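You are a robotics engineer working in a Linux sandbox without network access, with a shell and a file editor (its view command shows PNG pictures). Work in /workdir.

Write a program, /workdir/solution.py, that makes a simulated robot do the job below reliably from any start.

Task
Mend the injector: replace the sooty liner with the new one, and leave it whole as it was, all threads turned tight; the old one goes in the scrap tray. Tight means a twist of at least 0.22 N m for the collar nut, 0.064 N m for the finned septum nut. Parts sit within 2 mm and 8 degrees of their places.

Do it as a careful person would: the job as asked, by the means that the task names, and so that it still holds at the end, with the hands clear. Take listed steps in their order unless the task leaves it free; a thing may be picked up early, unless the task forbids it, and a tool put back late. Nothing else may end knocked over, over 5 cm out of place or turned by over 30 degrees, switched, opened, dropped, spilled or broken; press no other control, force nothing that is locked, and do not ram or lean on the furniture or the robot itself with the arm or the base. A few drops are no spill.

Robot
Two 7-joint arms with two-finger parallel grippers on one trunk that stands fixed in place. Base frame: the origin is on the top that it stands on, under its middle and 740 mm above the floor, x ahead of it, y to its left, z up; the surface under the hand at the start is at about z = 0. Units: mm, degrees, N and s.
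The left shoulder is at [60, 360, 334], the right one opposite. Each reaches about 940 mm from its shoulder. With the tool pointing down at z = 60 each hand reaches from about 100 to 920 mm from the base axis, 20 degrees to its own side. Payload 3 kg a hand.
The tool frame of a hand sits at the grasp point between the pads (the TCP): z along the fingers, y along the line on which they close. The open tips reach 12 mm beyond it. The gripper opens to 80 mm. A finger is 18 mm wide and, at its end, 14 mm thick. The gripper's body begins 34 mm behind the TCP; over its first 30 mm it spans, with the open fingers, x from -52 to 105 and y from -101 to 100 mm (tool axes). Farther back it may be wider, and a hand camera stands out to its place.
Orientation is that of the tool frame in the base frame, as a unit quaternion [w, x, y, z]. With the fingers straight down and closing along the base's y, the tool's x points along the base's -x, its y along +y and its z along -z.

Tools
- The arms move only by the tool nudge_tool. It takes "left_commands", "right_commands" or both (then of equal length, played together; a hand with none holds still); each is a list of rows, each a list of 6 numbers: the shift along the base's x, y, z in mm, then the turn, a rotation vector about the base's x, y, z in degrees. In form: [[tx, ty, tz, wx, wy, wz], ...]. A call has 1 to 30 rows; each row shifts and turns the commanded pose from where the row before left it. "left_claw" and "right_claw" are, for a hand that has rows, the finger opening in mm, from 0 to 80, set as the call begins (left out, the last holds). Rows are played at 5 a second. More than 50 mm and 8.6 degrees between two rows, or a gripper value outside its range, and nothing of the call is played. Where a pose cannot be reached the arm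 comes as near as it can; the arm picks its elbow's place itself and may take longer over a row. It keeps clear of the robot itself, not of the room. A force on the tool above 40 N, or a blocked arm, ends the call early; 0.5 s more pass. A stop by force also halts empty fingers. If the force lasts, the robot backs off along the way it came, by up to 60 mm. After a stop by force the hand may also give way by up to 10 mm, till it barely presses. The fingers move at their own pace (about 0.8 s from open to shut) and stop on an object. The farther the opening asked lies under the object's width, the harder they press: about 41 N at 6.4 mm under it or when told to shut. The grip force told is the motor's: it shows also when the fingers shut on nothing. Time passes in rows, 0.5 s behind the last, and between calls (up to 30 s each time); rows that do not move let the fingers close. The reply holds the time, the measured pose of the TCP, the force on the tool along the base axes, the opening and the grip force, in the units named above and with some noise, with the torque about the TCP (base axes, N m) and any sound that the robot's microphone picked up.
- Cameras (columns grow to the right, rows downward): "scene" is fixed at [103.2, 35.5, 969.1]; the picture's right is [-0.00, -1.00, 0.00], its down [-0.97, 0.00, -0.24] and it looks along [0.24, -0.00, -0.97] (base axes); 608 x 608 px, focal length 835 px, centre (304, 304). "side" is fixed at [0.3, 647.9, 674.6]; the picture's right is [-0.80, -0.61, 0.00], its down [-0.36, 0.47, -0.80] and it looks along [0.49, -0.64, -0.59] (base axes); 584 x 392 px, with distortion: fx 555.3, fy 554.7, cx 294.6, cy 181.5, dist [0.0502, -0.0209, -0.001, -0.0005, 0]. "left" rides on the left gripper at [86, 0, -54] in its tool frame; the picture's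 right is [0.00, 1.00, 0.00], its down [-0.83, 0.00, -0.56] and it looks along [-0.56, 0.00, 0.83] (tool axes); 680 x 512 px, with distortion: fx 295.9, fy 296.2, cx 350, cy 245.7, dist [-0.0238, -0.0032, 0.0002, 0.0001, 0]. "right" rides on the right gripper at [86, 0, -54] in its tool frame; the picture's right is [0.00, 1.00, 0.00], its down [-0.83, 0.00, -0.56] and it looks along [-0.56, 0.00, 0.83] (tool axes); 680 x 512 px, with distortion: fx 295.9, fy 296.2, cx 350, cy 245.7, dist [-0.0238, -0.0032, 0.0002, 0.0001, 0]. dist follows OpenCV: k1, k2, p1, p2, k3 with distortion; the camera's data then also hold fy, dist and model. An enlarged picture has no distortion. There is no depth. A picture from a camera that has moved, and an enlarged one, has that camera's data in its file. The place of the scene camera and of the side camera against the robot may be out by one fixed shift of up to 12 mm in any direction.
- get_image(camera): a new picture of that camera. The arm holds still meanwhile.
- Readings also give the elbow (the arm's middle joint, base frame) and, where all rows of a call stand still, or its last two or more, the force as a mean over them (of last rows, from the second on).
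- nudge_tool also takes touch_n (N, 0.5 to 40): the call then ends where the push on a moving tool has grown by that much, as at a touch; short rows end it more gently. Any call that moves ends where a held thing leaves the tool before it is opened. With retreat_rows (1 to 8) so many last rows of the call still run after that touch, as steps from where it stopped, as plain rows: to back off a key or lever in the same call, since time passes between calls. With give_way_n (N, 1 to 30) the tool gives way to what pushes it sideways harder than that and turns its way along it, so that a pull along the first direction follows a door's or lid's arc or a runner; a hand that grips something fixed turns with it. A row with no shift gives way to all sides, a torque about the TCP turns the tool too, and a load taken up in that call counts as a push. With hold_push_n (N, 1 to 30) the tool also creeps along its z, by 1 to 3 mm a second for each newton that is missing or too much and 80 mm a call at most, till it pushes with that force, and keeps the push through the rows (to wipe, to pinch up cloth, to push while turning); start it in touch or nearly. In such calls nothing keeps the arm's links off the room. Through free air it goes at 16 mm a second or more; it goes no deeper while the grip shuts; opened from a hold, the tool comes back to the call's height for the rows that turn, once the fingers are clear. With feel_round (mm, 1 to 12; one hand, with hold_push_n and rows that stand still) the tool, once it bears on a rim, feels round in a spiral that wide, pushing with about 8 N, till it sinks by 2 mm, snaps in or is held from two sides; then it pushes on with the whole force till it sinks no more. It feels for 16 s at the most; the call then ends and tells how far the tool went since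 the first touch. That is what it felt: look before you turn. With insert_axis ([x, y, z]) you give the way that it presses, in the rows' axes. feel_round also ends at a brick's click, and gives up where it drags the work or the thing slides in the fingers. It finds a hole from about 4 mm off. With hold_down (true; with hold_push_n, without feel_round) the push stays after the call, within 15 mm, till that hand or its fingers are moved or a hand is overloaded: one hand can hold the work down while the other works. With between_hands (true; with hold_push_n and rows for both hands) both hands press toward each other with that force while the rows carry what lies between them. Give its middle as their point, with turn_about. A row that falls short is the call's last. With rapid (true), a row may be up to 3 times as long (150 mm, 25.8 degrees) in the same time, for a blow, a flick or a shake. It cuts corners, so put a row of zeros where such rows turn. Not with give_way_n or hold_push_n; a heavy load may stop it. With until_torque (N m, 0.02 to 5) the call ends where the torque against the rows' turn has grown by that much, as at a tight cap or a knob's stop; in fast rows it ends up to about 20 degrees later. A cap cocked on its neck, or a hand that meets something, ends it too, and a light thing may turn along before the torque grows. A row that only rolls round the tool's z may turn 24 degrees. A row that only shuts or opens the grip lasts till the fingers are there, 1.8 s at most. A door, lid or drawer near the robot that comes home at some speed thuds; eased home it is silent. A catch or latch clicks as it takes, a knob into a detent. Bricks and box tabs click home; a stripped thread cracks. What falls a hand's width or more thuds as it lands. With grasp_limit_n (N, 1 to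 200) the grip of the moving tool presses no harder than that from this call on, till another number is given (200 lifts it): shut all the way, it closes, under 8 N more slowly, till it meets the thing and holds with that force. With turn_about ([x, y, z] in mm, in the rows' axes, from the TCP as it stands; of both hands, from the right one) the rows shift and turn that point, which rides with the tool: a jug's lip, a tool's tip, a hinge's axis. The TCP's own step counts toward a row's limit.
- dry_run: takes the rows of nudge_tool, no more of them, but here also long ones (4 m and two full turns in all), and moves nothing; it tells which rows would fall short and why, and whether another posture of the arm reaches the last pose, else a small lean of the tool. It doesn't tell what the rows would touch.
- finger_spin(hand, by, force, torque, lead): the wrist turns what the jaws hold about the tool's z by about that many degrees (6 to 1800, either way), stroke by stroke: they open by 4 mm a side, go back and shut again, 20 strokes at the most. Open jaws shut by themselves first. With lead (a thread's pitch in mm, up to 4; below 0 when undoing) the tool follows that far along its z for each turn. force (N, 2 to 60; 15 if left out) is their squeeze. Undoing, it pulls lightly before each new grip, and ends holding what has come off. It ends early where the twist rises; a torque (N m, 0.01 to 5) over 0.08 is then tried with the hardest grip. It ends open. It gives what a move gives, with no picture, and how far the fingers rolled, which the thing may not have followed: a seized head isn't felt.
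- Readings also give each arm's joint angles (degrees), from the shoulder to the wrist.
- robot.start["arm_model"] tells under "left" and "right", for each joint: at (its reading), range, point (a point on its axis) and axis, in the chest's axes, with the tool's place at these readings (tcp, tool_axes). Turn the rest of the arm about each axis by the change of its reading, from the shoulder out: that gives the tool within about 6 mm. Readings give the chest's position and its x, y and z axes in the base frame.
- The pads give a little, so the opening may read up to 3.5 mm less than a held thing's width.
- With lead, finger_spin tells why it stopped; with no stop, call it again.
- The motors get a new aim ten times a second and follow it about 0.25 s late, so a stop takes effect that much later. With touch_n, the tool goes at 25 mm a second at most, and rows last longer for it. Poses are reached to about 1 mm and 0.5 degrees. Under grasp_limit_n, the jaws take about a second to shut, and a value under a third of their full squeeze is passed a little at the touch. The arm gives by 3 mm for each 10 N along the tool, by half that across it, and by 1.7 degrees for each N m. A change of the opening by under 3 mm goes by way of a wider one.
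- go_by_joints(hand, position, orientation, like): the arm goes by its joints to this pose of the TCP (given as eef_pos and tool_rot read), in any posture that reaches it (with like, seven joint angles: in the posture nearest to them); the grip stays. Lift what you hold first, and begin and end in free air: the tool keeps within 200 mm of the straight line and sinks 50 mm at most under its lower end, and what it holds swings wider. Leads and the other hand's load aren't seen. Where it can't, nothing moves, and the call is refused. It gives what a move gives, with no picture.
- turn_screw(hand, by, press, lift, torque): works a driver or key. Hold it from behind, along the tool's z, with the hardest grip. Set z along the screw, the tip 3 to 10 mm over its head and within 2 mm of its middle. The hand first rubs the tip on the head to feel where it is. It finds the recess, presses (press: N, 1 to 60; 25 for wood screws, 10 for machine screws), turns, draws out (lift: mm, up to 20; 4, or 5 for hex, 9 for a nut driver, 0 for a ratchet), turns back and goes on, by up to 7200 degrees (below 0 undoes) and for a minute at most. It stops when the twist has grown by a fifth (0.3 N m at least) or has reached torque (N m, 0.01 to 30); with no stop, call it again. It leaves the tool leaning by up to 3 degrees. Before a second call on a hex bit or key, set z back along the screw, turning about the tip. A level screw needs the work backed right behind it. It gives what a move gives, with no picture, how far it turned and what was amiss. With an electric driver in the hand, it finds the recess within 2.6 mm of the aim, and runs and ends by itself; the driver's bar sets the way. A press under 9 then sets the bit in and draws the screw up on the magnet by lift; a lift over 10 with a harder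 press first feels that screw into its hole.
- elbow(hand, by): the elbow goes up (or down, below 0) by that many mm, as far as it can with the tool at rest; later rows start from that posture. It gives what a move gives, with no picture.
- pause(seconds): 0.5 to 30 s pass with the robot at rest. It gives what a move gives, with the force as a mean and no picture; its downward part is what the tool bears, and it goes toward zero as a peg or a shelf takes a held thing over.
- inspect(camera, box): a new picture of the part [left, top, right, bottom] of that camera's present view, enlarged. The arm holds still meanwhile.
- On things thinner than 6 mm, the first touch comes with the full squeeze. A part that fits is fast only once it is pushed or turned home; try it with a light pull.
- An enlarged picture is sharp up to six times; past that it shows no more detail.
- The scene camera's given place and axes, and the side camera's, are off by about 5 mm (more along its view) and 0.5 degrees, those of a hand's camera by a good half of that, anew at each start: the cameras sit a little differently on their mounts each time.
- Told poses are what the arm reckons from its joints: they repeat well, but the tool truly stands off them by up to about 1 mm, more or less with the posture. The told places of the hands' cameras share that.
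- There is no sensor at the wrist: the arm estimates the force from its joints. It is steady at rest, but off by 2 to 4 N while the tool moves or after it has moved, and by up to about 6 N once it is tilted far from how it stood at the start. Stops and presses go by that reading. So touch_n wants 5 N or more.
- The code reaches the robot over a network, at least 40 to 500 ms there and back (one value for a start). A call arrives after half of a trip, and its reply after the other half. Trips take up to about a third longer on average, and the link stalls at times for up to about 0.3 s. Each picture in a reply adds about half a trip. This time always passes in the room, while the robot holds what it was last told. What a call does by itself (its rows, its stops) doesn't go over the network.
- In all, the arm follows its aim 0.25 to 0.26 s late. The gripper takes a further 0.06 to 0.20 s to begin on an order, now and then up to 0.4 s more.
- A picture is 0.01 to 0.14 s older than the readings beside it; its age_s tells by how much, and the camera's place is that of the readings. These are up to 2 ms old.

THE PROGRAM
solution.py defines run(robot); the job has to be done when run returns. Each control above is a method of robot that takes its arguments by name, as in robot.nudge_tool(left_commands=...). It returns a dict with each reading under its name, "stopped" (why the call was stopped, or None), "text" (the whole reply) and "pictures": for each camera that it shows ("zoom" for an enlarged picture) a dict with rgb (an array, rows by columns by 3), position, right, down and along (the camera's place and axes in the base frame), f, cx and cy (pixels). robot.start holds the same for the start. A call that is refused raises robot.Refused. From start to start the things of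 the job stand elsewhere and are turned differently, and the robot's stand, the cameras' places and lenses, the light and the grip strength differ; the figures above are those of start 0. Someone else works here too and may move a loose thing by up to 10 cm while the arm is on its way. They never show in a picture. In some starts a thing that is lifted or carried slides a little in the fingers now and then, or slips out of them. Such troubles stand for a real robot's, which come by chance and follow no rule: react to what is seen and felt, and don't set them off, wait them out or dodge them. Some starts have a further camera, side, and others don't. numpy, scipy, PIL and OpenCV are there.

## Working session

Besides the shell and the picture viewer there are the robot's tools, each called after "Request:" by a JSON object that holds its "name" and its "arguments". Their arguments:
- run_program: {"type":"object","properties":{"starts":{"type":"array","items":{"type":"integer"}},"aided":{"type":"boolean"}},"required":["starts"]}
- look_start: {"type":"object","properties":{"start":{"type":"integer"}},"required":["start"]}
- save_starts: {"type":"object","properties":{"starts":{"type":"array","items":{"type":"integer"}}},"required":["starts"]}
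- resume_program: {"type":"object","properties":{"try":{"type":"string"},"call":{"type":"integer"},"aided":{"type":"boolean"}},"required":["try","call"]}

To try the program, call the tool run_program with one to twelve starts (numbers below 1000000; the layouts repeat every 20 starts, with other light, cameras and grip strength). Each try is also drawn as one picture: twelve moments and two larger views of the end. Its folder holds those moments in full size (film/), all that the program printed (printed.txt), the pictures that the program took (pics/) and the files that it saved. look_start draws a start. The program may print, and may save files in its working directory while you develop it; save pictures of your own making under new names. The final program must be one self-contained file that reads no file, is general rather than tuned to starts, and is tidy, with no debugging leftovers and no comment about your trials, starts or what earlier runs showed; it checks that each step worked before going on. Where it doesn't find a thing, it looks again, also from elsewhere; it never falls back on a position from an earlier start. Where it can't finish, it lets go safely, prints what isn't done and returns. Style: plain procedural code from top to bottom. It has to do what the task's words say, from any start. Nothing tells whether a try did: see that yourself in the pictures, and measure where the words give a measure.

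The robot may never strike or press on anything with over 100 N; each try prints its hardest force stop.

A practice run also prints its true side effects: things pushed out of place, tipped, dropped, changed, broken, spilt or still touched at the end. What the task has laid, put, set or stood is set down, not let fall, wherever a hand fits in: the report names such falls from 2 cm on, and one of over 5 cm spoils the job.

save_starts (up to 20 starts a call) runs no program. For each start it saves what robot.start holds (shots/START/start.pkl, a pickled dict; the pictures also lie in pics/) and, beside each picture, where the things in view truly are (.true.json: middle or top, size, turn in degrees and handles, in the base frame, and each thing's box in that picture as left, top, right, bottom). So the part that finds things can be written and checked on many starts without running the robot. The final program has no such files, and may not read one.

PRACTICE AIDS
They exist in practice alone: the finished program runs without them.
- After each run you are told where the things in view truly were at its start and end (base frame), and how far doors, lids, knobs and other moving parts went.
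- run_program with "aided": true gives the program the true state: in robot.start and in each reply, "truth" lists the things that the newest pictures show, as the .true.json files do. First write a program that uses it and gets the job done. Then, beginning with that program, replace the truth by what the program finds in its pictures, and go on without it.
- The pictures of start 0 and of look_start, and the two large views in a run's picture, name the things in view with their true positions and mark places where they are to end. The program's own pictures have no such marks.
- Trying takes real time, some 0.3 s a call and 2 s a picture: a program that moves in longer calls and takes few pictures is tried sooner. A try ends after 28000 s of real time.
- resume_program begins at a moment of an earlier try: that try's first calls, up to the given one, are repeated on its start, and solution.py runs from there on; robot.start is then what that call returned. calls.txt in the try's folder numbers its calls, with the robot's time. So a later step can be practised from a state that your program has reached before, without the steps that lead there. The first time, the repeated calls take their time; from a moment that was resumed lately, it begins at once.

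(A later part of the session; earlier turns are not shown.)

```bash
cd /workdir && sed -n 1,400p src/4_job.py
```

```text
# ---------------------------------------------------------------- handling the parts

def take(place, height, yaw, width, force):
    """Come down round a thing and grip it; whether the fingers hold it."""
    opening = min(width + 20, 80)
    travel(place, position()[2], yaw, claw=opening)
    if lower(place, [height + 6, height + 2, height], yaw) is None:
        grip(force)
        if holding(width):
            return True
    release(opening)
    return False


def lift(height, width):
    """Lift the held thing straight up; whether it is still held."""
    return rise(height, 15) != "slip" and holding(width)


def set_down(place, height, yaw, width, top):
    """Set the held thing down on the bench and draw the hand up off its top; False if it slipped out on the way.
    A thing may cling to a pad, so the fingers feel whether it has come along."""
    if not travel(place, position()[2], yaw) or move(place, height + 35, pointing(yaw), pace=20) == "slip":
        return False
    for _ in range(TRIES):
        outcome = lower(place, [height - 14], yaw)
        if outcome == "slip" or not holding(width):
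            return False
        if outcome == "reach" and position()[2] > height + 5:
            raise RuntimeError("the hand can't reach down to the bench")
        release(min(width + 25, 80))
        rise(top + FINGERTIP + 7)
        play([STILL], claw=width - 10, grasp_limit_n=10)
        if not holding(width):
            return True
    raise RuntimeError("a part clings to the fingers")


def others(name):
    """What waits on the bench besides this part."""
    return {other: spot for other, spot in state["parked"].items() if other != name}


def choose_spot(name):
    """A bare place within reach on which to stand the guard or the head, and the hand's heading there.
    The guard has to leave room for the head."""
    _, top, depth, _ = PARTS[name]
    for margin in (10, 2):
        refused = []
        for place, yaw in parking_spots(name, others(name), margin):
            if len(refused) < 15 and all(np.linalg.norm(place - other) > 30 for other in refused):
                room_left = name == "head" or next(parking_spots("head", {name: (place, yaw)}, margin), None) is not None
                nearer = place - 15 * direction(bearing(place))
                poses = [(np.append(nearer, NUT_TOP + 76), pointing(yaw)), (np.append(place, top - depth), pointing(yaw))]
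                if room_left and in_reach(poses):
                    return place, yaw
                refused.append(place)
    raise RuntimeError("no free spot for the " + name)


def choose_approach(place, height, hover, yaw, heights, tilts):
    """A heading near the given one and the first of the tilts at which the hand gets down to an upright thing; or None."""
    for tilt in tilts:
        for offset in (0, 25, -25, 50, -50, -75, 75, 110, 145, -110, 180, -145):
            poses = [(np.append(place + 8 * direction(angle), z), pointing(yaw + offset, tilt))
                     for z in (hover, height) for angle in (0, 90, 180)]
            if headroom((np.append(place, height), poses[0][1]), heights) > 0 and in_reach(poses):
                return yaw + offset, tilt
    return None


def park(name, place, yaw):
    """Stand the held guard or head on the bench; False if it slipped out on the way."""
    width, top, depth, _ = PARTS[name]
    if not set_down(place, top - depth, yaw, width, top):
        return False
    state["parked"][name] = (position()[:2], yaw)
    rise(top + 60)
    return True


def find_parked(name):
    """The axis of the guard or the head, if it stands on the bench near where it was left; else None."""
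    near, yaw = state["parked"][name]
    top = PARTS[name][1]
    travel(near + 20 * direction(yaw), 165, yaw, claw=80)
    for offset in (0, 110, -70):
        if offset:
            face(bearing(near), offset)
        view = look()
        if name == "guard":
            place = find_standing(view, "guard", near, 130)
        else:
            place = find_patch(view, coloured(view["tint"], "green"), near, top - 5, 130, (350, 1500))
        if place is not None:
            clear = np.linalg.norm(place - near) < 10 and np.linalg.norm(place - state["plates"]["injector"][0]) > 110
            travel(place + 20 * direction(yaw), top + 65 if clear else 165, yaw)
            place = pinpoint("guard" if name == "guard" else "nut", place, top + floor_at(place), 25)
        if place is not None:
            return place
    return None


def fetch(name, hover):
    """Pick the guard or the head up from the bench, with the hand upright; whether it is held."""
    width, top, depth, force = PARTS[name]
    for _ in range(TRIES):
        place = find_parked(name) if name in state["parked"] else None
        if place is None:
            if name == "guard" and recover_guard():
                continue
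            return False
        approach = choose_approach(place, top - depth, position()[2], state["parked"][name][1], skyline(others(name)), (0,))
        if approach is None or floor_at(place):
            move_into_the_open(name, place)
            continue
        yaw = approach[0]
        note_grip(name, yaw)
        state["parked"][name] = (place, yaw)
        return take(place, top - depth, yaw, width, force) and lift(hover, width)
    return False


def note_grip(name, yaw):
    """Keep track of how a waiting part sits in the hand when it is gripped at another heading than it was set down at."""
    fitting_yaw, plate_angle = state["grips"][name]
    state["grips"][name] = (fitting_yaw + yaw - state["parked"][name][1], plate_angle)


def fitting_heading(name, axis):
    """The heading at which the held part goes back as it came off, also if it or the injector has been turned since."""
    yaw, plate_angle = state["grips"][name]
    turned = wrap(state["plates"]["injector"][1] - plate_angle, 180)
    return bearing(axis) + wrap(yaw + (turned if abs(turned) > 2 else 0) - bearing(axis), 180)


def enter(place, yaw, entry, depth):
    """Lower the held part past the height where it meets its mate, pecking round if it lands on the rim."""
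    pecks = [(0, 0)] + [(radius, angle) for radius in (1.1, 2.2) for angle in (0, 180, 90, 270, 45, 225, 135, 315)]
    for radius, angle in pecks:
        heights = [entry + 7, entry + 3, entry - depth] if radius == 0 else [position()[2] - 1, entry - depth]
        outcome = lower(place + radius * direction(yaw + angle), heights, yaw)
        if outcome != "touch":
            return outcome is None
        if rise(position()[2] + 4) == "slip":
            return False
    return False


def press_down(height, force, pace=4):
    """Push straight down until the force is felt, at most to the height; whether it was felt."""
    return play(split(np.array([0, 0, height - position()[2], 0, 0, 0]), pace), touch_n=force) == "touch"


def find_nut(hover=NUT_TOP + 60):
    """The injector's axis, from the hole in the septum nut; None if the nut isn't up there."""
    middle = visit("injector", hover, ahead=45 if hover > 200 else 30)
    return None if middle is None else pinpoint("nut", middle, NUT_TOP)


def feel_nut(axis, yaw):
    """Lower the open hand over the head until its palm rests on the septum nut; the hand's height there."""
    travel(axis, NUT_TOP + 22, yaw, claw=48)
    if lower(axis, [NUT_TOP - 18, NUT_TOP - 26], yaw) or not press_down(NUT_TOP - 41, 8, pace=1.5):
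        raise RuntimeError("the head isn't where it should be")
    return position()[2]


def face(yaw, offset):
    """Roll the hand to a heading counted from yaw, by the way that the wrist has room for."""
    roll(offset - 45 - wrap(heading() - yaw - 45))


def stroke(yaw, begin, end, force, width, push=0.0):
    """Grip a nut at one heading, counted from yaw, and turn it to another. The fingers slide on it where it resists
    with more than their friction, so the grip's force sets the twist."""
    face(yaw, begin)
    grip(force)
    if not holding(width):
        release(48)
        raise RuntimeError("the fingers miss the nut")
    roll(end - begin, [[0, 0, -push, 0, 0, 0]] if push else [], may_jam=True)
    release(42)
    if push:
        play([[0, 0, push, 0, 0, 0]])


def spun_tight(yaw, angle, force, torque, pitch):
    """Let the wrist run a nut down by that angle at the most; whether its twist rose to the torque."""
    face(yaw, 20)
    reply = call("finger_spin", hand=state["hand"], by=angle, force=force, torque=torque, lead=pitch)
    return "rose to the torque" in reply["text"]


def leave_head(yaw):
    face(yaw, 0)
    rise(NUT_TOP + 25)


# ---------------------------------------------------------------- getting a fallen or displaced part back

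def examine_guard(near):
    """The pose of the guard that lies under the hand, seen from three sides; or None."""
    views = []
    for offset in (110, -70, 20):
        face(bearing(near), offset)
        views.append(look(np.append(near, 25), 75))
    return lying_guard(views, near)


def best_grip(grips, heights, least, width=None):
    """The best of some grips (place, height, heading, tilt) for the hand to come down to, or None.
    With a width, the fingers too need room to open round it, and a grip that has failed before isn't taken."""
    body = HAND_BODY
    if width is not None:
        gap = min(width + 20, 80) / 2
        finger = [(gap, FINGERTIP), (gap + 14, FINGERTIP), (gap + 27, -25)]
        body = np.vstack([body, [(x, side * y, z) for x in (-9, 9) for side in (-1, 1) for y, z in finger]])
        grips = [each for each in grips if not any(alike(each, failed) for failed in state["failed grips"])]
    paths = [[(np.append(place, z), pointing(yaw, lean))
              for z, lean in ((CARRY_HEIGHT, 0), (CARRY_HEIGHT, tilt), (height, tilt))] for place, height, yaw, tilt in grips]
    best = best_path(paths, heights, least, body)
    return None if best is None else grips[best]


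def alike(one, other):
    return np.linalg.norm(one[0] - other[0]) < 15 and abs(wrap(one[2] - other[2])) < 15 and abs(one[3] - other[3]) < 15


def lying_grip(pose, turn, tilt, shift=23):
    """A grip on a lying guard, with heading and tilt counted from its axis: by its ends, or across it toward its top."""
    if turn % 180:
        return pose[:2], pose[2] + 22, pose[3] + turn, tilt
    ahead, above = shift * direction(pose[4])
    return pose[:2] + ahead * direction(pose[3]), pose[2] + above + 4, pose[3] + turn, tilt + (pose[4] if turn else -pose[4])


def open_spots(name):
    """Free places for a part that lie well apart, the best first, each with headings all round."""
    places = []
    for place, _ in parking_spots(name, others(name), 2):
        if len(places) < 12 and all(np.linalg.norm(place - other) > 40 for other in places):
            places.append(place)
    return [(place, way) for place in places for way in range(0, 360, 30)]


def standing_ends(spots, turn, tilt):
    return [(place + 12 * direction(way), PARTS["guard"][1] - 9, way + turn, tilt) for place, way in spots]


def ways_to_stand(pose, spots):
    """Ways to stand a lying guard up. A way is: the grips to begin with, the width gripped, the grips to end with,
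    and how high the part then stands."""
    width, length, _, _ = PARTS["guard"]
    return [([lying_grip(pose, turn, tilt)], width, standing_ends(spots, turn, end_tilt), length)
            for turn, tilt, end_tilt in RIGHTINGS]


def ways_to_lay(pose, spots, heights, least):
    """Ways to lay a lying guard down elsewhere, where there is room to stand it up from."""
    width, length, _, _ = PARTS["guard"]
    goals = []
    for turn, tilt, end_tilt in RIGHTINGS:
        if best_grip(standing_ends(spots, turn, end_tilt), heights, least) is not None:
            left = [np.r_[place, width / 2, way, 0] for place, way in spots]
            for _ in range(3):
                found = best_grip([lying_grip(goal, turn, tilt) for goal in left], heights, least + 2, width)
                if found is not None:
                    goals.append(min(left, key=lambda goal: np.linalg.norm(lying_grip(goal, turn, tilt)[0] - found[0])))
                    left = [goal for goal in left if abs(wrap(goal[3] - goals[-1][3])) > 45]
    grips = [(turn, 0, shift) for shift in (0, 23, -23) for turn in (0, 180)]
    for tilt in (0, 20, -20, 40, -40, 55):
        grips += [(turn, tilt, side * np.sign(tilt) * 23) for turn, side in ((0, 1), (180, -1)) if tilt]
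        grips += [(turn, tilt, 0) for turn in (90, -90) if abs(pose[4]) < 8]
    return [([lying_grip(pose, *each)], length if each[0] % 180 else width, [lying_grip(goal, *each) for goal in goals], width)
            for each in grips if goals]


def ways_to_tip(place, spots):
    """Ways to lay down a guard that stands on its top."""
    width, length, depth, _ = PARTS["guard"]
    return [([(place, floor_at(place) + length - depth, yaw, first_tilt) for yaw in range(0, 360, 20)], width,
             [lying_grip(np.r_[spot, width / 2 + 4, way, 0], turn, tilt) for spot, way in spots], width)
            for turn, tilt, first_tilt in RIGHTINGS]


def ways_to_shift(name, place, spots):
    """Ways to stand an upright part elsewhere."""
    width, top, depth, _ = PARTS[name]
    return [([(place, floor_at(place) + top - depth, yaw, tilt) for yaw in range(0, 360, 20)], width,
             [(spot, top - depth, yaw, tilt) for spot, yaw in spots], top) for tilt in (0, 20, -20, 40, 55)]


def transfer(name, ways, heights, least):
    """Move a part by the first of the ways that leaves the hand that least room, and end empty-handed above it.
    Returns the heading at which it was gripped, or None if no way would do."""
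    for firsts, width, lasts, top in ways:
        first = best_grip(firsts, heights, least, width)
        last = None if first is None else best_grip(lasts, heights, least)
        if last is not None:
            break
    else:
        return None
    travel(first[0], CARRY_HEIGHT, first[2])
    state["tilt"] = first[3]
    held = take(*first[:3], width, PARTS[name][3]) and lift(CARRY_HEIGHT, width)
    state["tilt"] = 0
    if not held:
        state["failed grips"].append(first)
    elif travel(last[0], CARRY_HEIGHT, last[2]):
        state["tilt"] = last[3]
        set_down(*last[:3], width, top)
        state["tilt"] = 0
    rise(CARRY_HEIGHT)
    move(position()[:2], CARRY_HEIGHT, pointing(heading()), claw=80)
    return first[2]


def move_into_the_open(name, place):
    """Stand a part that the upright hand can't get at where it can."""
    ways = ways_to_shift(name, place, open_spots(name))
    for margin, least in ROOMS:
        first_yaw = transfer(name, ways, skyline(others(name), margin), least)
        if first_yaw is not None:
            note_grip(name, first_yaw)
            state["parked"][name] = (position()[:2], heading())
            return
    raise RuntimeError("the hand can't get at the " + name)


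def right_guard(pose, upturned):
    """Take the guard one step toward standing the right way up; whether the hand could get at it."""
    state["bare"] |= distances(pose[:2]) < 45
    spots = open_spots("guard")
    ways = ways_to_tip(pose[:2], spots) if upturned else ways_to_stand(pose, spots)
    for margin, least in ROOMS:
        heights = skyline({}, margin)
        if transfer("guard", ways, heights, least) is not None:
            return True
        if not upturned and least <= 0:
            if transfer("guard", ways_to_lay(pose, spots, heights, least), heights, least) is not None:
                return True
    return False


def stand_guard_up(near):
    """Deal with what may be the guard near a place. Returns how that ended ("stands", "absent", "out of reach") and where."""
    for _ in range(2 * TRIES):
        if not in_reach([(np.append(near, CARRY_HEIGHT), pointing(bearing(near)))]):
            return "out of reach", near
        travel(near, CARRY_HEIGHT, bearing(near), claw=80)
        view = look()
        note_bench(view)
        pose = find_standing(view, "upturned guard", near, 90)
        upturned = pose is not None
        if not upturned:
            place = find_standing(view, "guard", near, 90)
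            if place is not None:
                return "stands", place
            found = find_plate(view, "guard", near, 100)
            pose = None if found is None else examine_guard(found[0])
        if pose is None:
            return "absent", near
        if not right_guard(pose, upturned):
            return "out of reach", pose[:2]
        near = position()[:2]
    raise RuntimeError("the guard won't stand up")


def with_left_hand(near):
    """Let the left hand try to stand the guard up while the right one waits."""
    rest("right")
    state["hand"] = "left"
    if "left" not in state["mount errors"]:
        axis = find_nut(NUT_TOP + 85)
        if axis is None:
            raise RuntimeError("can't find the septum nut")
        calibrate(axis, NUT_TOP)
    outcome = stand_guard_up(near)
    rest("left")
    state["hand"] = "right"
    return outcome


def recover_guard():
    """Search the bench for the guard and stand it up; whether it stands."""
    rise(max(position()[2], CARRY_HEIGHT))
    for near in guard_sightings():
        outcome, place = stand_guard_up(near)
        if outcome == "out of reach":
            outcome, place = with_left_hand(place)
        if outcome == "stands":
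            state["parked"]["guard"] = (place, bearing(place))
            return True
    return False


def guard_sightings():
```

```bash
cd /workdir && sed -n 401,770p src/4_job.py
```

```text
    """Places where the guard may be: where it was last known, then what looks like it from one viewpoint after another."""
    if "guard" in state["parked"]:
        yield state["parked"]["guard"][0]
    for view in wide_views():
        found = find_plate(view, "guard", MAP_MIDDLE, 600)
        if found is not None:
            yield found[0]


# ---------------------------------------------------------------- the steps of the job

def get_ready():
    survey(["injector", "stand", "tray"])
    afar = state["plates"]["injector"][0]
    rest("left")
    rise(max(position()[2], 340), 45)
    axis = find_nut(NUT_TOP + 85)
    if axis is None:
        raise RuntimeError("can't find the septum nut")
    calibrate(axis, NUT_TOP)
    if np.linalg.norm(axis - afar) < 35:
        for layer in ("bare", "white"):
            state[layer] = np.roll(state[layer], np.rint((axis - afar) / MAP_STEP).astype(int), axis=(1, 0))
        for name in ("stand", "tray"):
            place, angle = state["plates"][name]
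            state["plates"][name] = (place + axis - afar, angle)
    state["first seen"] = [afar] + [place for place, _ in state["plates"].values()]


def take_guard_off():
    width, _, depth, force = PARTS["guard"]
    for _ in range(TRIES):
        axis = find_nut()
        if axis is None:
            continue
        state["grips"]["guard"] = (bearing(axis), state["plates"]["injector"][1])
        spot = choose_spot("guard")
        if guard_shows(look(), axis):
            held = take(axis, GUARD_TOP - depth, bearing(axis), width, force) and lift(NUT_TOP + 76, width)
        else:
            held = fetch("guard", NUT_TOP + 76)
        if held and park("guard", *spot):
            return
        if np.linalg.norm(position()[:2] - axis) > 30:
            state["parked"]["guard"] = (position()[:2], heading())
        release(80)
    raise RuntimeError("the guard doesn't come off")


def take_head_off():
    width, _, depth, force = PARTS["head"]
    strokes = 6
    for _ in range(TRIES + 1):
        axis = find_nut()
        if axis is None:
            raise RuntimeError("can't find the head on the injector")
        yaw = bearing(axis)
        if strokes:
            state.setdefault("seated height", feel_nut(axis, yaw))
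            rise(position()[2] + 1.6)
            stroke(yaw, -70, -30, 45, COLLAR_WIDTH)
            for _ in range(strokes):
                stroke(yaw, -72, 166, 16, COLLAR_WIDTH)
            leave_head(yaw)
            strokes = 0
            continue
        state["grips"]["head"] = (yaw, state["plates"]["injector"][1])
        spot = choose_spot("head")
        if take(axis, NUT_TOP - depth, yaw, width, force):
            if play([[0, 0, 2, 0, 0, 0]] * 4, touch_n=7) == "touch":
                strokes = 3
            elif lift(NUT_TOP + 38, width) and park("head", *spot):
                return
        release(60)
    raise RuntimeError("the head doesn't come off")


def laying_moves(tray, angle):
    """Poses that set the held liner's end on the tray's floor and let it swing down between the fingers."""
    paths = []
    for askew in (0, 20, -20, 40, -40, 180, 160, -160):
        yaw = bearing(tray) + wrap(angle - bearing(tray), 180) + askew
        yaw = bearing(tray) + 30 + wrap(yaw - bearing(tray) - 30)
        if not -115 < yaw - bearing(tray) < 175:
            continue
        end = np.append(tray - 36 * direction(yaw), TRAY_FLOOR + 2)
        for first_tilt, last_tilt in ((30, 5), (30, 30), (40, 40)):
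            leans, tilts = np.radians(np.linspace(first_tilt, 66, 9)), np.linspace(first_tilt, last_tilt, 9)
            poses = [(end + (LINER_LENGTH - 1) * np.append(np.sin(lean) * direction(yaw), np.cos(lean)), pointing(yaw, tilt))
                     for lean, tilt in zip(leans, tilts)]
            paths.append([(poses[0][0] + [0, 0, above], poses[0][1]) for above in (110, 16)] + poses)
    best = best_path(paths, skyline(state["parked"]))
    if best is None:
        raise RuntimeError("the hand can't reach into the tray")
    return paths[best]


def lay_in_tray():
    """Lay the held liner down in the tray; False if it slipped out before."""
    state["tilt"] = 30
    arrived = visit("tray", position()[2], ahead=40) is not None
    state["tilt"] = 0
    if not arrived:
        return False
    poses = laying_moves(*state["plates"]["tray"])
    for point, rotation in poses[:2]:
        if move(point[:2], point[2], rotation, pace=25) == "slip":
            return False
    play([row for step in steps_through(poses[2:]) for row in split(step, 5)], grasp_limit_n=4, touch_n=15)
    release(18)
    rise(position()[2] + 20)
    move(poses[0][0][:2], poses[0][0][2], poses[0][1])
    return True


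def in_tray():
    tray, angle = state["plates"]["tray"]
    contrast, place, _ = find_rod(look(), tray, 50, TRAY_FLOOR + 3)
    return contrast > 0.18 and beyond_plate(place - tray, "tray", angle) < -5


def scrap_old_liner():
    for _ in range(TRIES):
        middle = visit("injector", NUT_TOP + 35)
        view = look(np.append(middle, LINER_TOP))
        axis = find_patch(view, coloured(view["tint"], "orange"), middle, LINER_TOP - 1, 15, (15, 90))
        if axis is None:
            raise RuntimeError("can't find the sooty liner")
        if take(axis, LINER_TOP - 1, bearing(axis), LINER_WIDTH, 14) and lift(NECK_TOP + 105, LINER_WIDTH) and lay_in_tray():
            if not in_tray():
                raise RuntimeError("the sooty liner doesn't show in the tray")
            return
        release(30)
    raise RuntimeError("the sooty liner doesn't come out")


def fetch_new_liner():
    """Draw the new liner out of its stand; whether it is held."""
    hover, injector = STAND_LINER_TOP + 45, state["plates"]["injector"][0]
    for _ in range(TRIES):
        stand = state["plates"]["stand"][0]
        travel(injector + 0.4 * (stand - injector), NUT_TOP + 25, bearing(stand), claw=26)
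        approach = choose_approach(stand, STAND_LINER_TOP - 3, hover + 8, bearing(stand), skyline(state["parked"]),
                                   (0, -12, 15, -22, 28))
        if approach is None:
            raise RuntimeError("the hand can't get at the new liner")
        yaw, state["tilt"] = approach
        move(stand, hover, pointing(yaw))
        if sight("stand"):
            break
    axis = pinpoint("band", state["plates"]["stand"][0], STAND_LINER_TOP, 20)
    if axis is None:
        raise RuntimeError("can't find the new liner in its stand")
    if not (take(axis, STAND_LINER_TOP - 1, yaw, LINER_WIDTH, 16) and lift(hover + 5, LINER_WIDTH)):
        return False
    return move((axis + injector) / 2, NECK_TOP + 105, pointing(bearing(injector)), pace=20) != "slip"


def liner_in_hand():
    """How far behind, to the left of and below the hand the held liner's end hangs; None if that can't be seen."""
    view = look(position() - [0, 0, 35], 48)
    tip = hanging_tip(view)
    red, blue = view["tint"][..., 0], view["tint"][..., 1]
    rows, columns = np.nonzero(ndimage.binary_opening((blue - red > 0.8) & (red < 0), iterations=3))
    middle = abs(columns - to_pixels(view, position())[0]) < 40
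    if tip is None or middle.sum() < 200:
        return None
    band = np.append(to_plane(view, np.array([columns[middle].mean(), rows[middle].mean()]), 0), 0)
    eye, band = pointing(heading(), 0).inv().apply([view["position"] - position(), band - position()])
    band_slope, tip_slope = (band[2] - eye[2]) / (eye[0] - band[0]), (tip[1] - eye[2]) / eye[0]
    depth = eye[2] + band_slope * (eye[0] - np.pi / 8 * LINER_WIDTH) + LINER_LENGTH - BAND_DEPTH
    return np.array([(tip[1] - depth) / tip_slope, tip[0], depth])


def put_liner_in():
    """Lower the held liner into the injector's bore and let it go there."""
    middle = visit("injector", NECK_TOP + 105)
    if middle is None:
        return
    tip = None
    for yaw in bearing(middle) + np.array([0, -40, 40, -80, 80]):
        if yaw != bearing(middle) and not travel(middle + 30 * direction(yaw), NECK_TOP + 105, yaw):
            return
        tip = liner_in_hand()
        if tip is not None:
            break
    if tip is None:
        tip = np.array([0, 0, LINER_LENGTH - 1])
    axis = pinpoint("bore", middle, NECK_TOP)
    if not holding(LINER_WIDTH):
        return
    if axis is None:
        raise RuntimeError("can't find the injector's bore")
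    place = axis - pointing(yaw, 0).apply(tip)[:2]
    if travel(place, position()[2], yaw) and enter(place, yaw, NECK_TOP + tip[2], 8):
        lower(axis, [LINER_TOP - LINER_LENGTH + tip[2] - 4], yaw, 7)
    elif holding(LINER_WIDTH):
        raise RuntimeError("the new liner doesn't go into the bore")


def fit_new_liner():
    for _ in range(TRIES):
        if fetch_new_liner():
            put_liner_in()
        release(24)
        state["tilt"] = 0
        middle = visit("injector", NUT_TOP + 35)
        if find_band(look(np.append(middle, LINER_TOP)), middle, LINER_TOP, 8) is not None:
            state["stand top"] = STAND_TOP
            return
    raise RuntimeError("the new liner isn't in the injector")


def put_head_on():
    """Lower the held head over the liner onto the neck and let it go there."""
    depth = PARTS["head"][2]
    middle = visit("injector", NUT_TOP + 50)
    axis = None if middle is None else pinpoint("band", middle, LINER_TOP)
    if not holding(PARTS["head"][0]):
        return
    if axis is None:
        raise RuntimeError("can't find the liner in the injector")
    yaw = fitting_heading("head", axis)
    if travel(axis, position()[2], yaw) and enter(axis, yaw, NUT_TOP - depth + 20, 13):
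        press_down(NUT_TOP - depth - 4, 7)
    elif holding(PARTS["head"][0]):
        raise RuntimeError("the head doesn't go onto the neck")


def fit_head():
    for _ in range(TRIES):
        if fetch("head", NUT_TOP + 50):
            put_head_on()
        release(55)
        axis = find_nut()
        if axis is not None:
            break
    else:
        raise RuntimeError("the head isn't on the injector")
    del state["parked"]["head"]
    state["axis"] = axis
    seat_keys(axis, bearing(axis))


def seat_keys(axis, yaw):
    """Turn the head until its keys sit in the neck's slots and bear on their ends, then back to the slots' middle."""
    for _ in range(TRIES):
        proud = feel_nut(axis, yaw) - state["seated height"]
        rise(NUT_TOP - PARTS["head"][2] + proud)
        sweep = 200 if proud > 1.5 else 30
        face(yaw, sweep - 50 if proud > 1.5 else 20)
        grip(12)
        roll(-sweep, [[0, 0, -2, 0, 0, 0]] if proud > 1.5 else [])
        roll(KEY_PLAY)
        release(48)
        if proud <= 1.5:
            return
        leave_head(yaw)
    raise RuntimeError("the head's keys don't find their slots")


def tighten_collar():
    """Start the collar on its thread with light strokes, run it down to its seat, and give it a last firm twist."""
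    axis, yaw, level_height = state["axis"], bearing(state["axis"]), state["seated height"] + 2.6
    for pushes in ((1, 1, 0, 0), (1.5,), (1.5,), ()):
        lower(axis, [level_height + 6, level_height + 0.5], yaw)
        for push in pushes:
            stroke(yaw, 160, -70, 12, COLLAR_WIDTH, push)
        if spun_tight(yaw, 540, 26, 1.25 * COLLAR_TWIST, 1.3):
            stroke(yaw, 20, -5, 30, COLLAR_WIDTH)
            return
        face(yaw, 0)
    leave_head(yaw)
    raise RuntimeError("the collar nut doesn't get tight")


def tighten_septum_nut():
    width, _, depth, _ = PARTS["head"]
    yaw = bearing(state["axis"])
    rise(NUT_TOP - depth)
    tight = spun_tight(yaw, 720, 8, 1.25 * SEPTUM_TWIST, 1.0)
    stroke(yaw, 20, -10, 13, width)
    leave_head(yaw)
    if not tight:
        raise RuntimeError("the septum nut doesn't get tight")


def put_guard_on():
    """Lower the held guard over the head, push it home and let it go."""
    width, top, depth, _ = PARTS["guard"]
    axis = find_nut(NUT_TOP + 85)
    if not holding(width):
        return
    if axis is None:
        raise RuntimeError("can't find the septum nut")
    yaw = fitting_heading("guard", axis)
    if travel(axis, position()[2], yaw) and enter(axis, yaw, NUT_TOP + top - depth, 10):
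        press_down(GUARD_TOP - depth - 6, 14)
    elif holding(width):
        raise RuntimeError("the guard doesn't go over the head")


def fit_guard():
    for _ in range(TRIES):
        if fetch("guard", NUT_TOP + 85):
            put_guard_on()
        release(80)
        axis = find_nut()
        if axis is not None and guard_shows(look(), axis):
            break
    else:
        raise RuntimeError("the guard isn't on the injector")
    del state["parked"]["guard"]
    yaw = bearing(axis)
    travel(axis, NUT_TOP + 22, yaw, claw=38)
    lower(axis, [GUARD_TOP + FINGERTIP + 3], yaw)
    press_down(GUARD_TOP + FINGERTIP - 8, 16, pace=1.5)
    if abs(position()[2] - FINGERTIP - GUARD_TOP) > 2:
        raise RuntimeError("the guard doesn't snap home")


def let_go():
    """Set down whatever the hand holds, gently and where it is, and open the hand."""
    if reading("gripper_force") > 1.5 and reading("opening") > 2:
        press_down(FINGERTIP + 5, 6)
    release(min(reading("opening") + 15, 80))


def begin(robot):
    state.clear()
    state.update({"robot": robot, "reading": robot.start, "lenses": {}, "mounts": {}, "mount errors": {}, "mats": {},
                  "plates": {}, "parked": {}, "grips": {}, "failed grips": [], "tilt": 0, "stand top": STAND_LINER_TOP,
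                  "bare": np.zeros(MAP_PLACES.shape[:2], bool), "white": np.zeros(MAP_PLACES.shape[:2], bool)})
    for camera, picture in robot.start["pictures"].items():
        state["lenses"][camera] = (np.array(picture["rgb"].shape[1::-1]), picture["f"], np.array([picture["cx"], picture["cy"]]))
    for hand in ("left", "right"):
        state["hand"], picture = hand, robot.start["pictures"][hand]
        into_tool = attitude().inv()
        state["mounts"][hand] = (into_tool.apply(np.array(picture["position"]) - position()),
                                 into_tool.apply([picture["right"], picture["down"], picture["along"]]))


def job():
    return [("find the things", get_ready), ("take the guard off", take_guard_off), ("take the head off", take_head_off),
            ("scrap the sooty liner", scrap_old_liner), ("fit the new liner", fit_new_liner), ("fit the head", fit_head),
            ("tighten the collar nut", tighten_collar), ("tighten the septum nut", tighten_septum_nut),
            ("fit the guard", fit_guard)]


def run(robot):
    begin(robot)
    steps = job()
    try:
        while steps:
            steps[0][1]()
            steps.pop(0)
    except (RuntimeError, robot.Refused) as trouble:
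        print("Stopped: %s. Not done: %s." % (trouble, ", ".join(name for name, _ in steps)))
        let_go()
    else:
        print("The injector is mended.")
    rise(260)
```

```bash
cd /workdir && python3 dev/rm.py '[take_guard_off,fit_guard]' 030_start526:36 030_start529:36 030_start533:36 030_start537:36; for s in 526 529 533 537; do sed -n 34,38p runs/030_start$s/calls.txt | cut -c1-200; grep -a 'u=' runs/030_start$s/printed.txt; done; cat dev/trace.py
```

```text
[(309.7, -59.9, 146.8), (396.0, 167.5, 205.4), (293.6, -86.8, 206.6), (243.3, 107.3, 208.1)]
34 42.0 s nudge_tool
35 44.7 s pause
36 46.0 s nudge_tool
37 47.0 s nudge_tool
38 49.0 s nudge_tool
u=1.28 [310.0, -60.0]
34 35.6 s nudge_tool
35 38.2 s pause
36 39.2 s nudge_tool
37 40.4 s nudge_tool
38 41.1 s nudge_tool
u=0.46 [370.0, 144.0]
34 48.2 s nudge_tool
35 50.9 s pause
36 52.5 s nudge_tool
37 54.1 s nudge_tool
38 55.1 s nudge_tool
u=0.63 [271.0, -71.0]
34 46.2 s nudge_tool
35 49.0 s pause
36 50.2 s nudge_tool
37 51.6 s nudge_tool
38 52.6 s nudge_tool
u=0.48 [272.0, 97.0]


# ================= development trace (not part of the program)
import pickle as _pk, time as _tm, traceback as _tb
_f=open('log.txt','w'); _P=[]; _S={}; _N=[globals().get('_N0',0)]; _D=[0]
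def _w(*a): _f.write(' '*_D[0]+' '.join(map(str,a))+'\n'); _f.flush()
def _s(x):
    if isinstance(x,dict): return 'view' if 'tint' in x else '{..}'
    if isinstance(x,np.ndarray): return str(np.round(x,2).tolist()) if x.size<7 else 'arr'
    if isinstance(x,(tuple,list)): return '('+','.join(_s(y) for y in x[:4])+')'
    if isinstance(x,(float,np.floating)): return '%.2f'%x
    if isinstance(x,Rotation): return 'R'
    return str(x)
_call=call
def call(control,**kw):
    _S[_N[0]]=_pk.dumps({k:(np.packbits(v) if k in('bare','white') else v) for k,v in state.items() if k not in('robot','reading')})
    r=_call(control,**kw); _N[0]+=1; h=state['hand']
    if control=='inspect':
        p=r['pictures']['zoom']; q={k:v for k,v in p.items() if k!='rgb'}; q['png']=cv2.imencode('.png',p['rgb'][:,:,::-1])[1]
        _P.append(dict(n=_N[0],camera=kw['camera'],pic=q,reading={k:v for k,v in state['reading'].items() if k.startswith(h)},truth=r.get('truth'),hand=h,mats=dict(state['mats']),err=dict(state['mount errors'])))
        _w('#%d pic%d %s %s'%(_N[0],len(_P)-1,kw['camera'],kw['box']))
    elif control=='dry_run': _w('#%d dry'%_N[0],r['text'][:150])
    else:
        ex=[l for l in r['text'].split('\n') if not l.startswith(('t:','left_','right_','chest','head pan')) and 'joints allow' not in l and 'stops so far' not in l and l!=r['stopped']]
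        rows=np.array(kw.get(h+'_commands',[[0]*6]))
        o={k.replace(h+'_',''):(round(v,1) if isinstance(v,float) else v) for k,v in kw.items() if 'commands' not in k}
        _w('#%d t=%s %s %s%s -> p=%s y=%.1f j=%s F=%s Tz=%s o=%s g=%s %s %s'%(_N[0],r.get('t'),h[0],np.round(rows.sum(0)[[0,1,2,5]],1).tolist(),o or '',reading('eef_pos'),heading(),np.round(reading('joint angles')).astype(int).tolist(),reading('wrist_force'),reading('ft_torque')[2],reading('opening'),reading('gripper_force'),('STOP:'+r['stopped'][11:90]) if r['stopped'] else '',ex or ''))
    return r
def _wrap(name):
    fn=globals()[name]
    def g(*a,**k):
        big=name not in _SMALL
        if big: _w('>',name,*[_s(x) for x in a]); _D[0]+=1
        try: r=fn(*a,**k)
        except Exception as e:
            if big: _D[0]-=1
            _w('!',name,repr(e)); raise
        if big: _D[0]-=1
        if r is not None or not big: _w('<',name,*([] if big else [_s(x) for x in a]),'=',_s(r))
        if name=='calibrate': _w('CAL',_s(state['mount errors'][state['hand']]))
        return r
    globals()[name]=g
_SMALL='best_grip find_plate find_opening find_band find_patch guard_shows hanging_tip find_rod '.split()
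for _n in _SMALL+'get_ready calibrate survey take_guard_off take_head_off scrap_old_liner fit_new_liner fit_head tighten_collar tighten_septum_nut fit_guard take park fetch enter feel_nut stroke lay_in_tray in_tray liner_in_hand fetch_new_liner put_liner_in put_head_on put_guard_on let_go choose_spot choose_approach seat_keys spun_tight recover_guard stand_guard_up right_guard examine_guard set_down find_parked transfer move_into_the_open'.split()+globals().get('_MORE',[]):
    if _n in globals(): _wrap(_n)
_run=run
def run(robot):
    try: _run(robot)
    except Exception: _w(_tb.format_exc()); print(_tb.format_exc()[-600:])
    finally: _pk.dump(_P,open('log.pkl','wb')); _pk.dump(_S,open('states.pkl','wb'))
```

Request:
{"name": "resume_program", "arguments": {"try": "030_start526", "call": 36}}

```text
start 526: the program ran to its end; ended at 232 s after 140 calls; force stops 0; side effects: none; picture: runs/040_start526/film.png
truly, at the start (base frame, mm): injector base middle [248.0, 70.0, 42.0], turned -128.0 degrees; liner middle [198.0, 240.0, 47.0], turned -90.0 degrees; finned septum nut middle [248.0, 70.0, 123.0], turned -128.0 degrees; heat guard middle [248.0, 70.0, 77.0], turned -128.0 degrees; scrap tray top [203.0, -150.0, 4.0], turned -86.0 degrees; green wipes box middle [480.0, 435.0, 40.0], turned -82.0 degrees; injector leaflet middle [464.0, 57.0, 133.0], turned -87.0 degrees; purple glove carton middle [480.0, -335.0, 35.0], turned -96.0 degrees
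truly, at the end (base frame, mm): injector base middle [248.0, 70.0, 42.0], turned -128.0 degrees; liner middle [198.0, 240.0, 47.0], turned -90.0 degrees; collar nut middle [248.0, 70.0, 83.0], turned -128.0 degrees; finned septum nut middle [248.0, 70.0, 123.0], turned -128.0 degrees; heat guard middle [248.0, 70.0, 77.0], turned 61.0 degrees; scrap tray top [203.0, -150.0, 4.0], turned -86.0 degrees; injector leaflet middle [464.0, 57.0, 133.0], turned -87.0 degrees; new liner stand middle [190.0, 240.0, 21.0], turned -90.0 degrees; scrap tray middle [203.0, -150.0, 11.0], turned -86.0 degrees; green wipes box middle [480.0, 435.0, 40.0], turned -82.0 degrees; centrifuge stop key middle [352.0, 854.0, 166.0], slid to -0.0 (shut 0.0, open 2.0)
truly, parts that move: centrifuge stop key slides from 0 (shut) to 2 (open) mm: -0 at the start, -0 to -0 on the way, -0 at the end
The injector is mended.
```

Request:
{"name": "resume_program", "arguments": {"try": "030_start529", "call": 36}}

```text
start 529: the program ran to its end; ended at 221 s after 142 calls; force stops 0; side effects: none; picture: runs/041_start529/film.png
truly, at the start (base frame, mm): injector base middle [320.0, 96.0, 42.0], turned -111.0 degrees; liner middle [335.0, 274.0, 47.0], turned -93.0 degrees; collar nut middle [320.0, 96.0, 83.0], turned -111.0 degrees; finned septum nut middle [320.0, 96.0, 123.0], turned -111.0 degrees; heat guard middle [320.0, 96.0, 77.0], turned -111.0 degrees; scrap tray top [342.0, -89.0, 4.0], turned -88.0 degrees; injector leaflet middle [591.0, 158.0, 133.0], turned -93.0 degrees; green wipes box middle [630.0, 485.0, 40.0], turned -82.0 degrees; purple glove carton middle [630.0, -285.0, 35.0], turned -96.0 degrees; new liner stand middle [327.0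, 275.0, 21.0], turned -93.0 degrees
truly, at the end (base frame, mm): injector base middle [320.0, 96.0, 42.0], turned -111.0 degrees; liner middle [335.0, 274.0, 47.0], turned -93.0 degrees; collar nut middle [320.0, 96.0, 83.0], turned -111.0 degrees; finned septum nut middle [320.0, 96.0, 123.0], turned -111.0 degrees; heat guard middle [320.0, 96.0, 77.0], turned -154.0 degrees; scrap tray top [342.0, -89.0, 4.0], turned -88.0 degrees; new liner stand middle [327.0, 275.0, 21.0], turned -93.0 degrees; scrap tray middle [342.0, -89.0, 11.0], turned -88.0 degrees; injector leaflet middle [591.0, 158.0, 133.0], turned -93.0 degrees; green wipes box middle [630.0, 485.0, 40.0], turned -82.0 degrees
The injector is mended.
```

Request:
{"name": "resume_program", "arguments": {"try": "030_start533", "call": 36}}

```text
start 533: the program ran to its end; ended at 391 s after 217 calls; force stops 0; side effects: none; picture: runs/042_start533/film.png
truly, at the start (base frame, mm): injector base middle [206.0, -20.0, 42.0], turned -105.0 degrees; liner middle [248.0, 140.0, 47.0], turned -90.0 degrees; collar nut middle [206.0, -20.0, 83.0], turned -105.0 degrees; finned septum nut middle [206.0, -20.0, 123.0], turned -105.0 degrees; heat guard middle [206.0, -20.0, 77.0], turned -105.0 degrees; scrap tray top [249.0, -274.0, 4.0], turned -104.0 degrees; injector leaflet middle [493.0, -63.0, 133.0], turned -88.0 degrees; purple glove carton middle [530.0, -435.0, 35.0], turned -96.0 degrees
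truly, at the end (base frame, mm): injector base middle [206.0, -20.0, 42.0], turned -105.0 degrees; liner middle [248.0, 140.0, 47.0], turned -90.0 degrees; collar nut middle [206.0, -20.0, 83.0], turned -105.0 degrees; finned septum nut middle [206.0, -20.0, 123.0], turned -105.0 degrees; heat guard middle [206.0, -20.0, 77.0], turned 16.0 degrees; scrap tray top [249.0, -274.0, 4.0], turned -104.0 degrees; new liner stand middle [240.0, 140.0, 21.0], turned -90.0 degrees; injector leaflet middle [493.0, -63.0, 133.0], turned -88.0 degrees; scrap tray middle [249.0, -274.0, 11.0], turned -104.0 degrees; green wipes box middle [530.0, 335.0, 40.0], turned -82.0 degrees
The injector is mended.
```

Request:
{"name": "resume_program", "arguments": {"try": "030_start537", "call": 36}}

```text
start 537: the program ran to its end; ended at 224 s after 143 calls; force stops 0; side effects: none; picture: runs/043_start537/film.png
truly, at the start (base frame, mm): injector base middle [330.0, 76.0, 42.0], turned -133.0 degrees; liner middle [299.0, 273.0, 47.0], turned -79.0 degrees; collar nut middle [330.0, 76.0, 83.0], turned -133.0 degrees; finned septum nut middle [330.0, 76.0, 123.0], turned -133.0 degrees; heat guard middle [330.0, 76.0, 77.0], turned -133.0 degrees; scrap tray top [297.0, -117.0, 4.0], turned -100.0 degrees; injector leaflet middle [563.0, 153.0, 133.0], turned -93.0 degrees; green wipes box middle [580.0, 485.0, 40.0], turned -82.0 degrees; purple glove carton middle [580.0, -285.0, 35.0], turned -96.0 degrees; new liner stand middle [291.0, 271.0, 21.0], turned -79.0 degrees
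truly, at the end (base frame, mm): injector base middle [330.0, 76.0, 42.0], turned -133.0 degrees; liner middle [299.0, 273.0, 47.0], turned -79.0 degrees; injector head middle [330.0, 76.0, 102.0], turned -133.0 degrees; collar nut middle [330.0, 76.0, 83.0], turned -133.0 degrees; finned septum nut middle [330.0, 76.0, 123.0], turned -133.0 degrees; heat guard middle [270.0, 104.0, 42.0], turned -97.0 degrees; scrap tray top [297.0, -117.0, 4.0], turned -100.0 degrees; new liner stand middle [291.0, 271.0, 21.0], turned -79.0 degrees; scrap tray middle [297.0, -117.0, 11.0], turned -100.0 degrees; injector leaflet middle [563.0, 153.0, 133.0], turned -93.0 degrees; green wipes box middle [580.0, 485.0, 40.0], turned -82.0 degrees
Stopped: the guard doesn't come off. Not done: 0, 1.
```

```bash
cd /workdir && cat dev/ov.sh; N=170 dev/ov.sh 043_start537 | head -150
```

```text
#!/bin/sh
# ov.sh run from: overview (no moves unless odd)
sed -n "/${2:-> take_guard_off}/,\$p" /workdir/runs/$1/log.txt | sed -e 's/ j=\[[^]]*\]//' -e 's/, /,/g' | grep -E '^ *[<>!]|STOP|reach,|heard|short' | grep -v 'as much as was asked' | awk '/ dry /{n++; if(n%10!=1) next} {print}' | cut -c1-${W:-170} | head -${N:-100}
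> take_guard_off
 < find_plate view injector [328.0,76.0] 150 = ([330.0,75.0],48.00)
 < find_opening view nut [330.0,75.0] 131 15 = [328.84,75.85]
 > choose_spot guard
 < choose_spot = ([410.0,180.0],7.05)
 < guard_shows view [328.84,75.85] = False
 > fetch guard 207
  > find_parked guard
   < find_opening view guard [243.0,107.3] 74 130 = None
   < find_opening view guard [243.0,107.3] 88 130 = None
   < find_opening view guard [243.0,107.3] 74 130 = None
   < find_opening view guard [243.0,107.3] 88 130 = None
   < find_opening view guard [243.0,107.3] 74 130 = None
   < find_opening view guard [243.0,107.3] 88 130 = None
  > recover_guard
   > stand_guard_up [243.0,107.3]
    < find_opening view upturned guard [243.0,107.3] 74 90 = None
    < find_opening view upturned guard [243.0,107.3] 88 90 = None
    < find_opening view guard [243.0,107.3] 74 90 = None
    < find_opening view guard [243.0,107.3] 88 90 = None
    < find_plate view guard [243.0,107.3] 100 = None
   < stand_guard_up = (absent,[243.0,107.3])
   < find_plate view guard [300.0,0.0] 600 = None
   < find_plate view guard [300.0,0.0] 600 = None
   < find_plate view guard [300.0,0.0] 600 = None
   < find_plate view guard [300.0,0.0] 600 = ([263.0,104.0],126.00)
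   > stand_guard_up [263.0,104.0]
    < find_opening view upturned guard [263.0,104.0] 74 90 = None
    < find_opening view upturned guard [263.0,104.0] 88 90 = None
    < find_opening view guard [263.0,104.0] 74 90 = None
    < find_opening view guard [263.0,104.0] 88 90 = None
    < find_plate view guard [263.0,104.0] 100 = None
   < stand_guard_up = (absent,[263.0,104.0])
   < find_plate view guard [300.0,0.0] 600 = ([269.0,103.0],155.00)
   > stand_guard_up [269.0,103.0]
    < find_opening view upturned guard [269.0,103.0] 74 90 = None
    < find_opening view upturned guard [269.0,103.0] 88 90 = None
    < find_opening view guard [269.0,103.0] 74 90 = None
    < find_opening view guard [269.0,103.0] 88 90 = None
    < find_plate view guard [269.0,103.0] 100 = None
   < stand_guard_up = (absent,[269.0,103.0])
  < recover_guard = False
 < fetch = False
 < find_plate view injector [330.0,75.0] 150 = ([329.0,75.0],48.00)
 < find_opening view nut [329.0,75.0] 131 15 = [328.82,75.91]
 > choose_spot guard
 < choose_spot = ([410.0,180.0],7.05)
 < guard_shows view [328.82,75.91] = False
 > fetch guard 207
  > find_parked guard
   < find_opening view guard [268.4,102.4] 74 130 = None
   < find_opening view guard [268.4,102.4] 88 130 = None
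   < find_opening view guard [268.4,102.4] 74 130 = None
   < find_opening view guard [268.4,102.4] 88 130 = None
   < find_opening view guard [268.4,102.4] 74 130 = None
   < find_opening view guard [268.4,102.4] 88 130 = None
  > recover_guard
   > stand_guard_up [268.4,102.4]
    < find_opening view upturned guard [268.4,102.4] 74 90 = None
    < find_opening view upturned guard [268.4,102.4] 88 90 = None
    < find_opening view guard [268.4,102.4] 74 90 = None
    < find_opening view guard [268.4,102.4] 88 90 = None
    < find_plate view guard [268.4,102.4] 100 = None
   < stand_guard_up = (absent,[268.4,102.4])
   < find_plate view guard [300.0,0.0] 600 = None
   < find_plate view guard [300.0,0.0] 600 = None
   < find_plate view guard [300.0,0.0] 600 = None
   < find_plate view guard [300.0,0.0] 600 = None
   < find_plate view guard [300.0,0.0] 600 = ([269.0,103.0],155.00)
   > stand_guard_up [269.0,103.0]
    < find_opening view upturned guard [269.0,103.0] 74 90 = None
    < find_opening view upturned guard [269.0,103.0] 88 90 = None
    < find_opening view guard [269.0,103.0] 74 90 = None
    < find_opening view guard [269.0,103.0] 88 90 = None
    < find_plate view guard [269.0,103.0] 100 = None
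   < stand_guard_up = (absent,[269.0,103.0])
  < recover_guard = False
 < fetch = False
 < find_plate view injector [329.0,75.0] 150 = ([330.0,75.0],48.00)
 < find_opening view nut [330.0,75.0] 131 15 = [328.74,75.74]
 > choose_spot guard
 < choose_spot = ([410.0,180.0],7.05)
 < guard_shows view [328.74,75.74] = False
 > fetch guard 207
  > find_parked guard
   < find_opening view guard [268.2,103.8] 74 130 = None
   < find_opening view guard [268.2,103.8] 88 130 = None
   < find_opening view guard [268.2,103.8] 74 130 = None
   < find_opening view guard [268.2,103.8] 88 130 = None
   < find_opening view guard [268.2,103.8] 74 130 = None
   < find_opening view guard [268.2,103.8] 88 130 = None
  > recover_guard
   > stand_guard_up [268.2,103.8]
    < find_opening view upturned guard [268.2,103.8] 74 90 = None
    < find_opening view upturned guard [268.2,103.8] 88 90 = None
    < find_opening view guard [268.2,103.8] 74 90 = None
    < find_opening view guard [268.2,103.8] 88 90 = None
    < find_plate view guard [268.2,103.8] 100 = None
   < stand_guard_up = (absent,[268.2,103.8])
   < find_plate view guard [300.0,0.0] 600 = None
   < find_plate view guard [300.0,0.0] 600 = None
   < find_plate view guard [300.0,0.0] 600 = None
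   < find_plate view guard [300.0,0.0] 600 = None
   < find_plate view guard [300.0,0.0] 600 = ([269.0,103.0],156.00)
   > stand_guard_up [269.0,103.0]
    < find_opening view upturned guard [269.0,103.0] 74 90 = None
    < find_opening view upturned guard [269.0,103.0] 88 90 = None
    < find_opening view guard [269.0,103.0] 74 90 = None
    < find_opening view guard [269.0,103.0] 88 90 = None
    < find_plate view guard [269.0,103.0] 100 = None
   < stand_guard_up = (absent,[269.0,103.0])
  < recover_guard = False
 < fetch = False
 < find_plate view injector [330.0,75.0] 150 = ([330.0,75.0],48.00)
 < find_opening view nut [330.0,75.0] 131 15 = [328.83,75.75]
 > choose_spot guard
 < choose_spot = ([410.0,180.0],7.05)
 < guard_shows view [328.83,75.75] = False
 > fetch guard 207
  > find_parked guard
   < find_opening view guard [268.5,103.5] 74 130 = None
   < find_opening view guard [268.5,103.5] 88 130 = None
   < find_opening view guard [268.5,103.5] 74 130 = None
   < find_opening view guard [268.5,103.5] 88 130 = None
   < find_opening view guard [268.5,103.5] 74 130 = None
   < find_opening view guard [268.5,103.5] 88 130 = None
  > recover_guard
   > stand_guard_up [268.5,103.5]
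    < find_opening view upturned guard [268.5,103.5] 74 90 = None
    < find_opening view upturned guard [268.5,103.5] 88 90 = None
    < find_opening view guard [268.5,103.5] 74 90 = None
    < find_opening view guard [268.5,103.5] 88 90 = None
    < find_plate view guard [268.5,103.5] 100 = None
   < stand_guard_up = (absent,[268.5,103.5])
   < find_plate view guard [300.0,0.0] 600 = None
   < find_plate view guard [300.0,0.0] 600 = None
   < find_plate view guard [300.0,0.0] 600 = None
   < find_plate view guard [300.0,0.0] 600 = None
   < find_plate view guard [300.0,0.0] 600 = ([270.0,103.0],154.00)
   > stand_guard_up [270.0,103.0]
    < find_opening view upturned guard [270.0,103.0] 74 90 = None
    < find_opening view upturned guard [270.0,103.0] 88 90 = None
    < find_opening view guard [270.0,103.0] 74 90 = None
    < find_opening view guard [270.0,103.0] 88 90 = None
    < find_plate view guard [270.0,103.0] 100 = None
   < stand_guard_up = (absent,[270.0,103.0])
  < recover_guard = False
 < fetch = False
! take_guard_off RuntimeError("the guard doesn't come off")
> let_go
```

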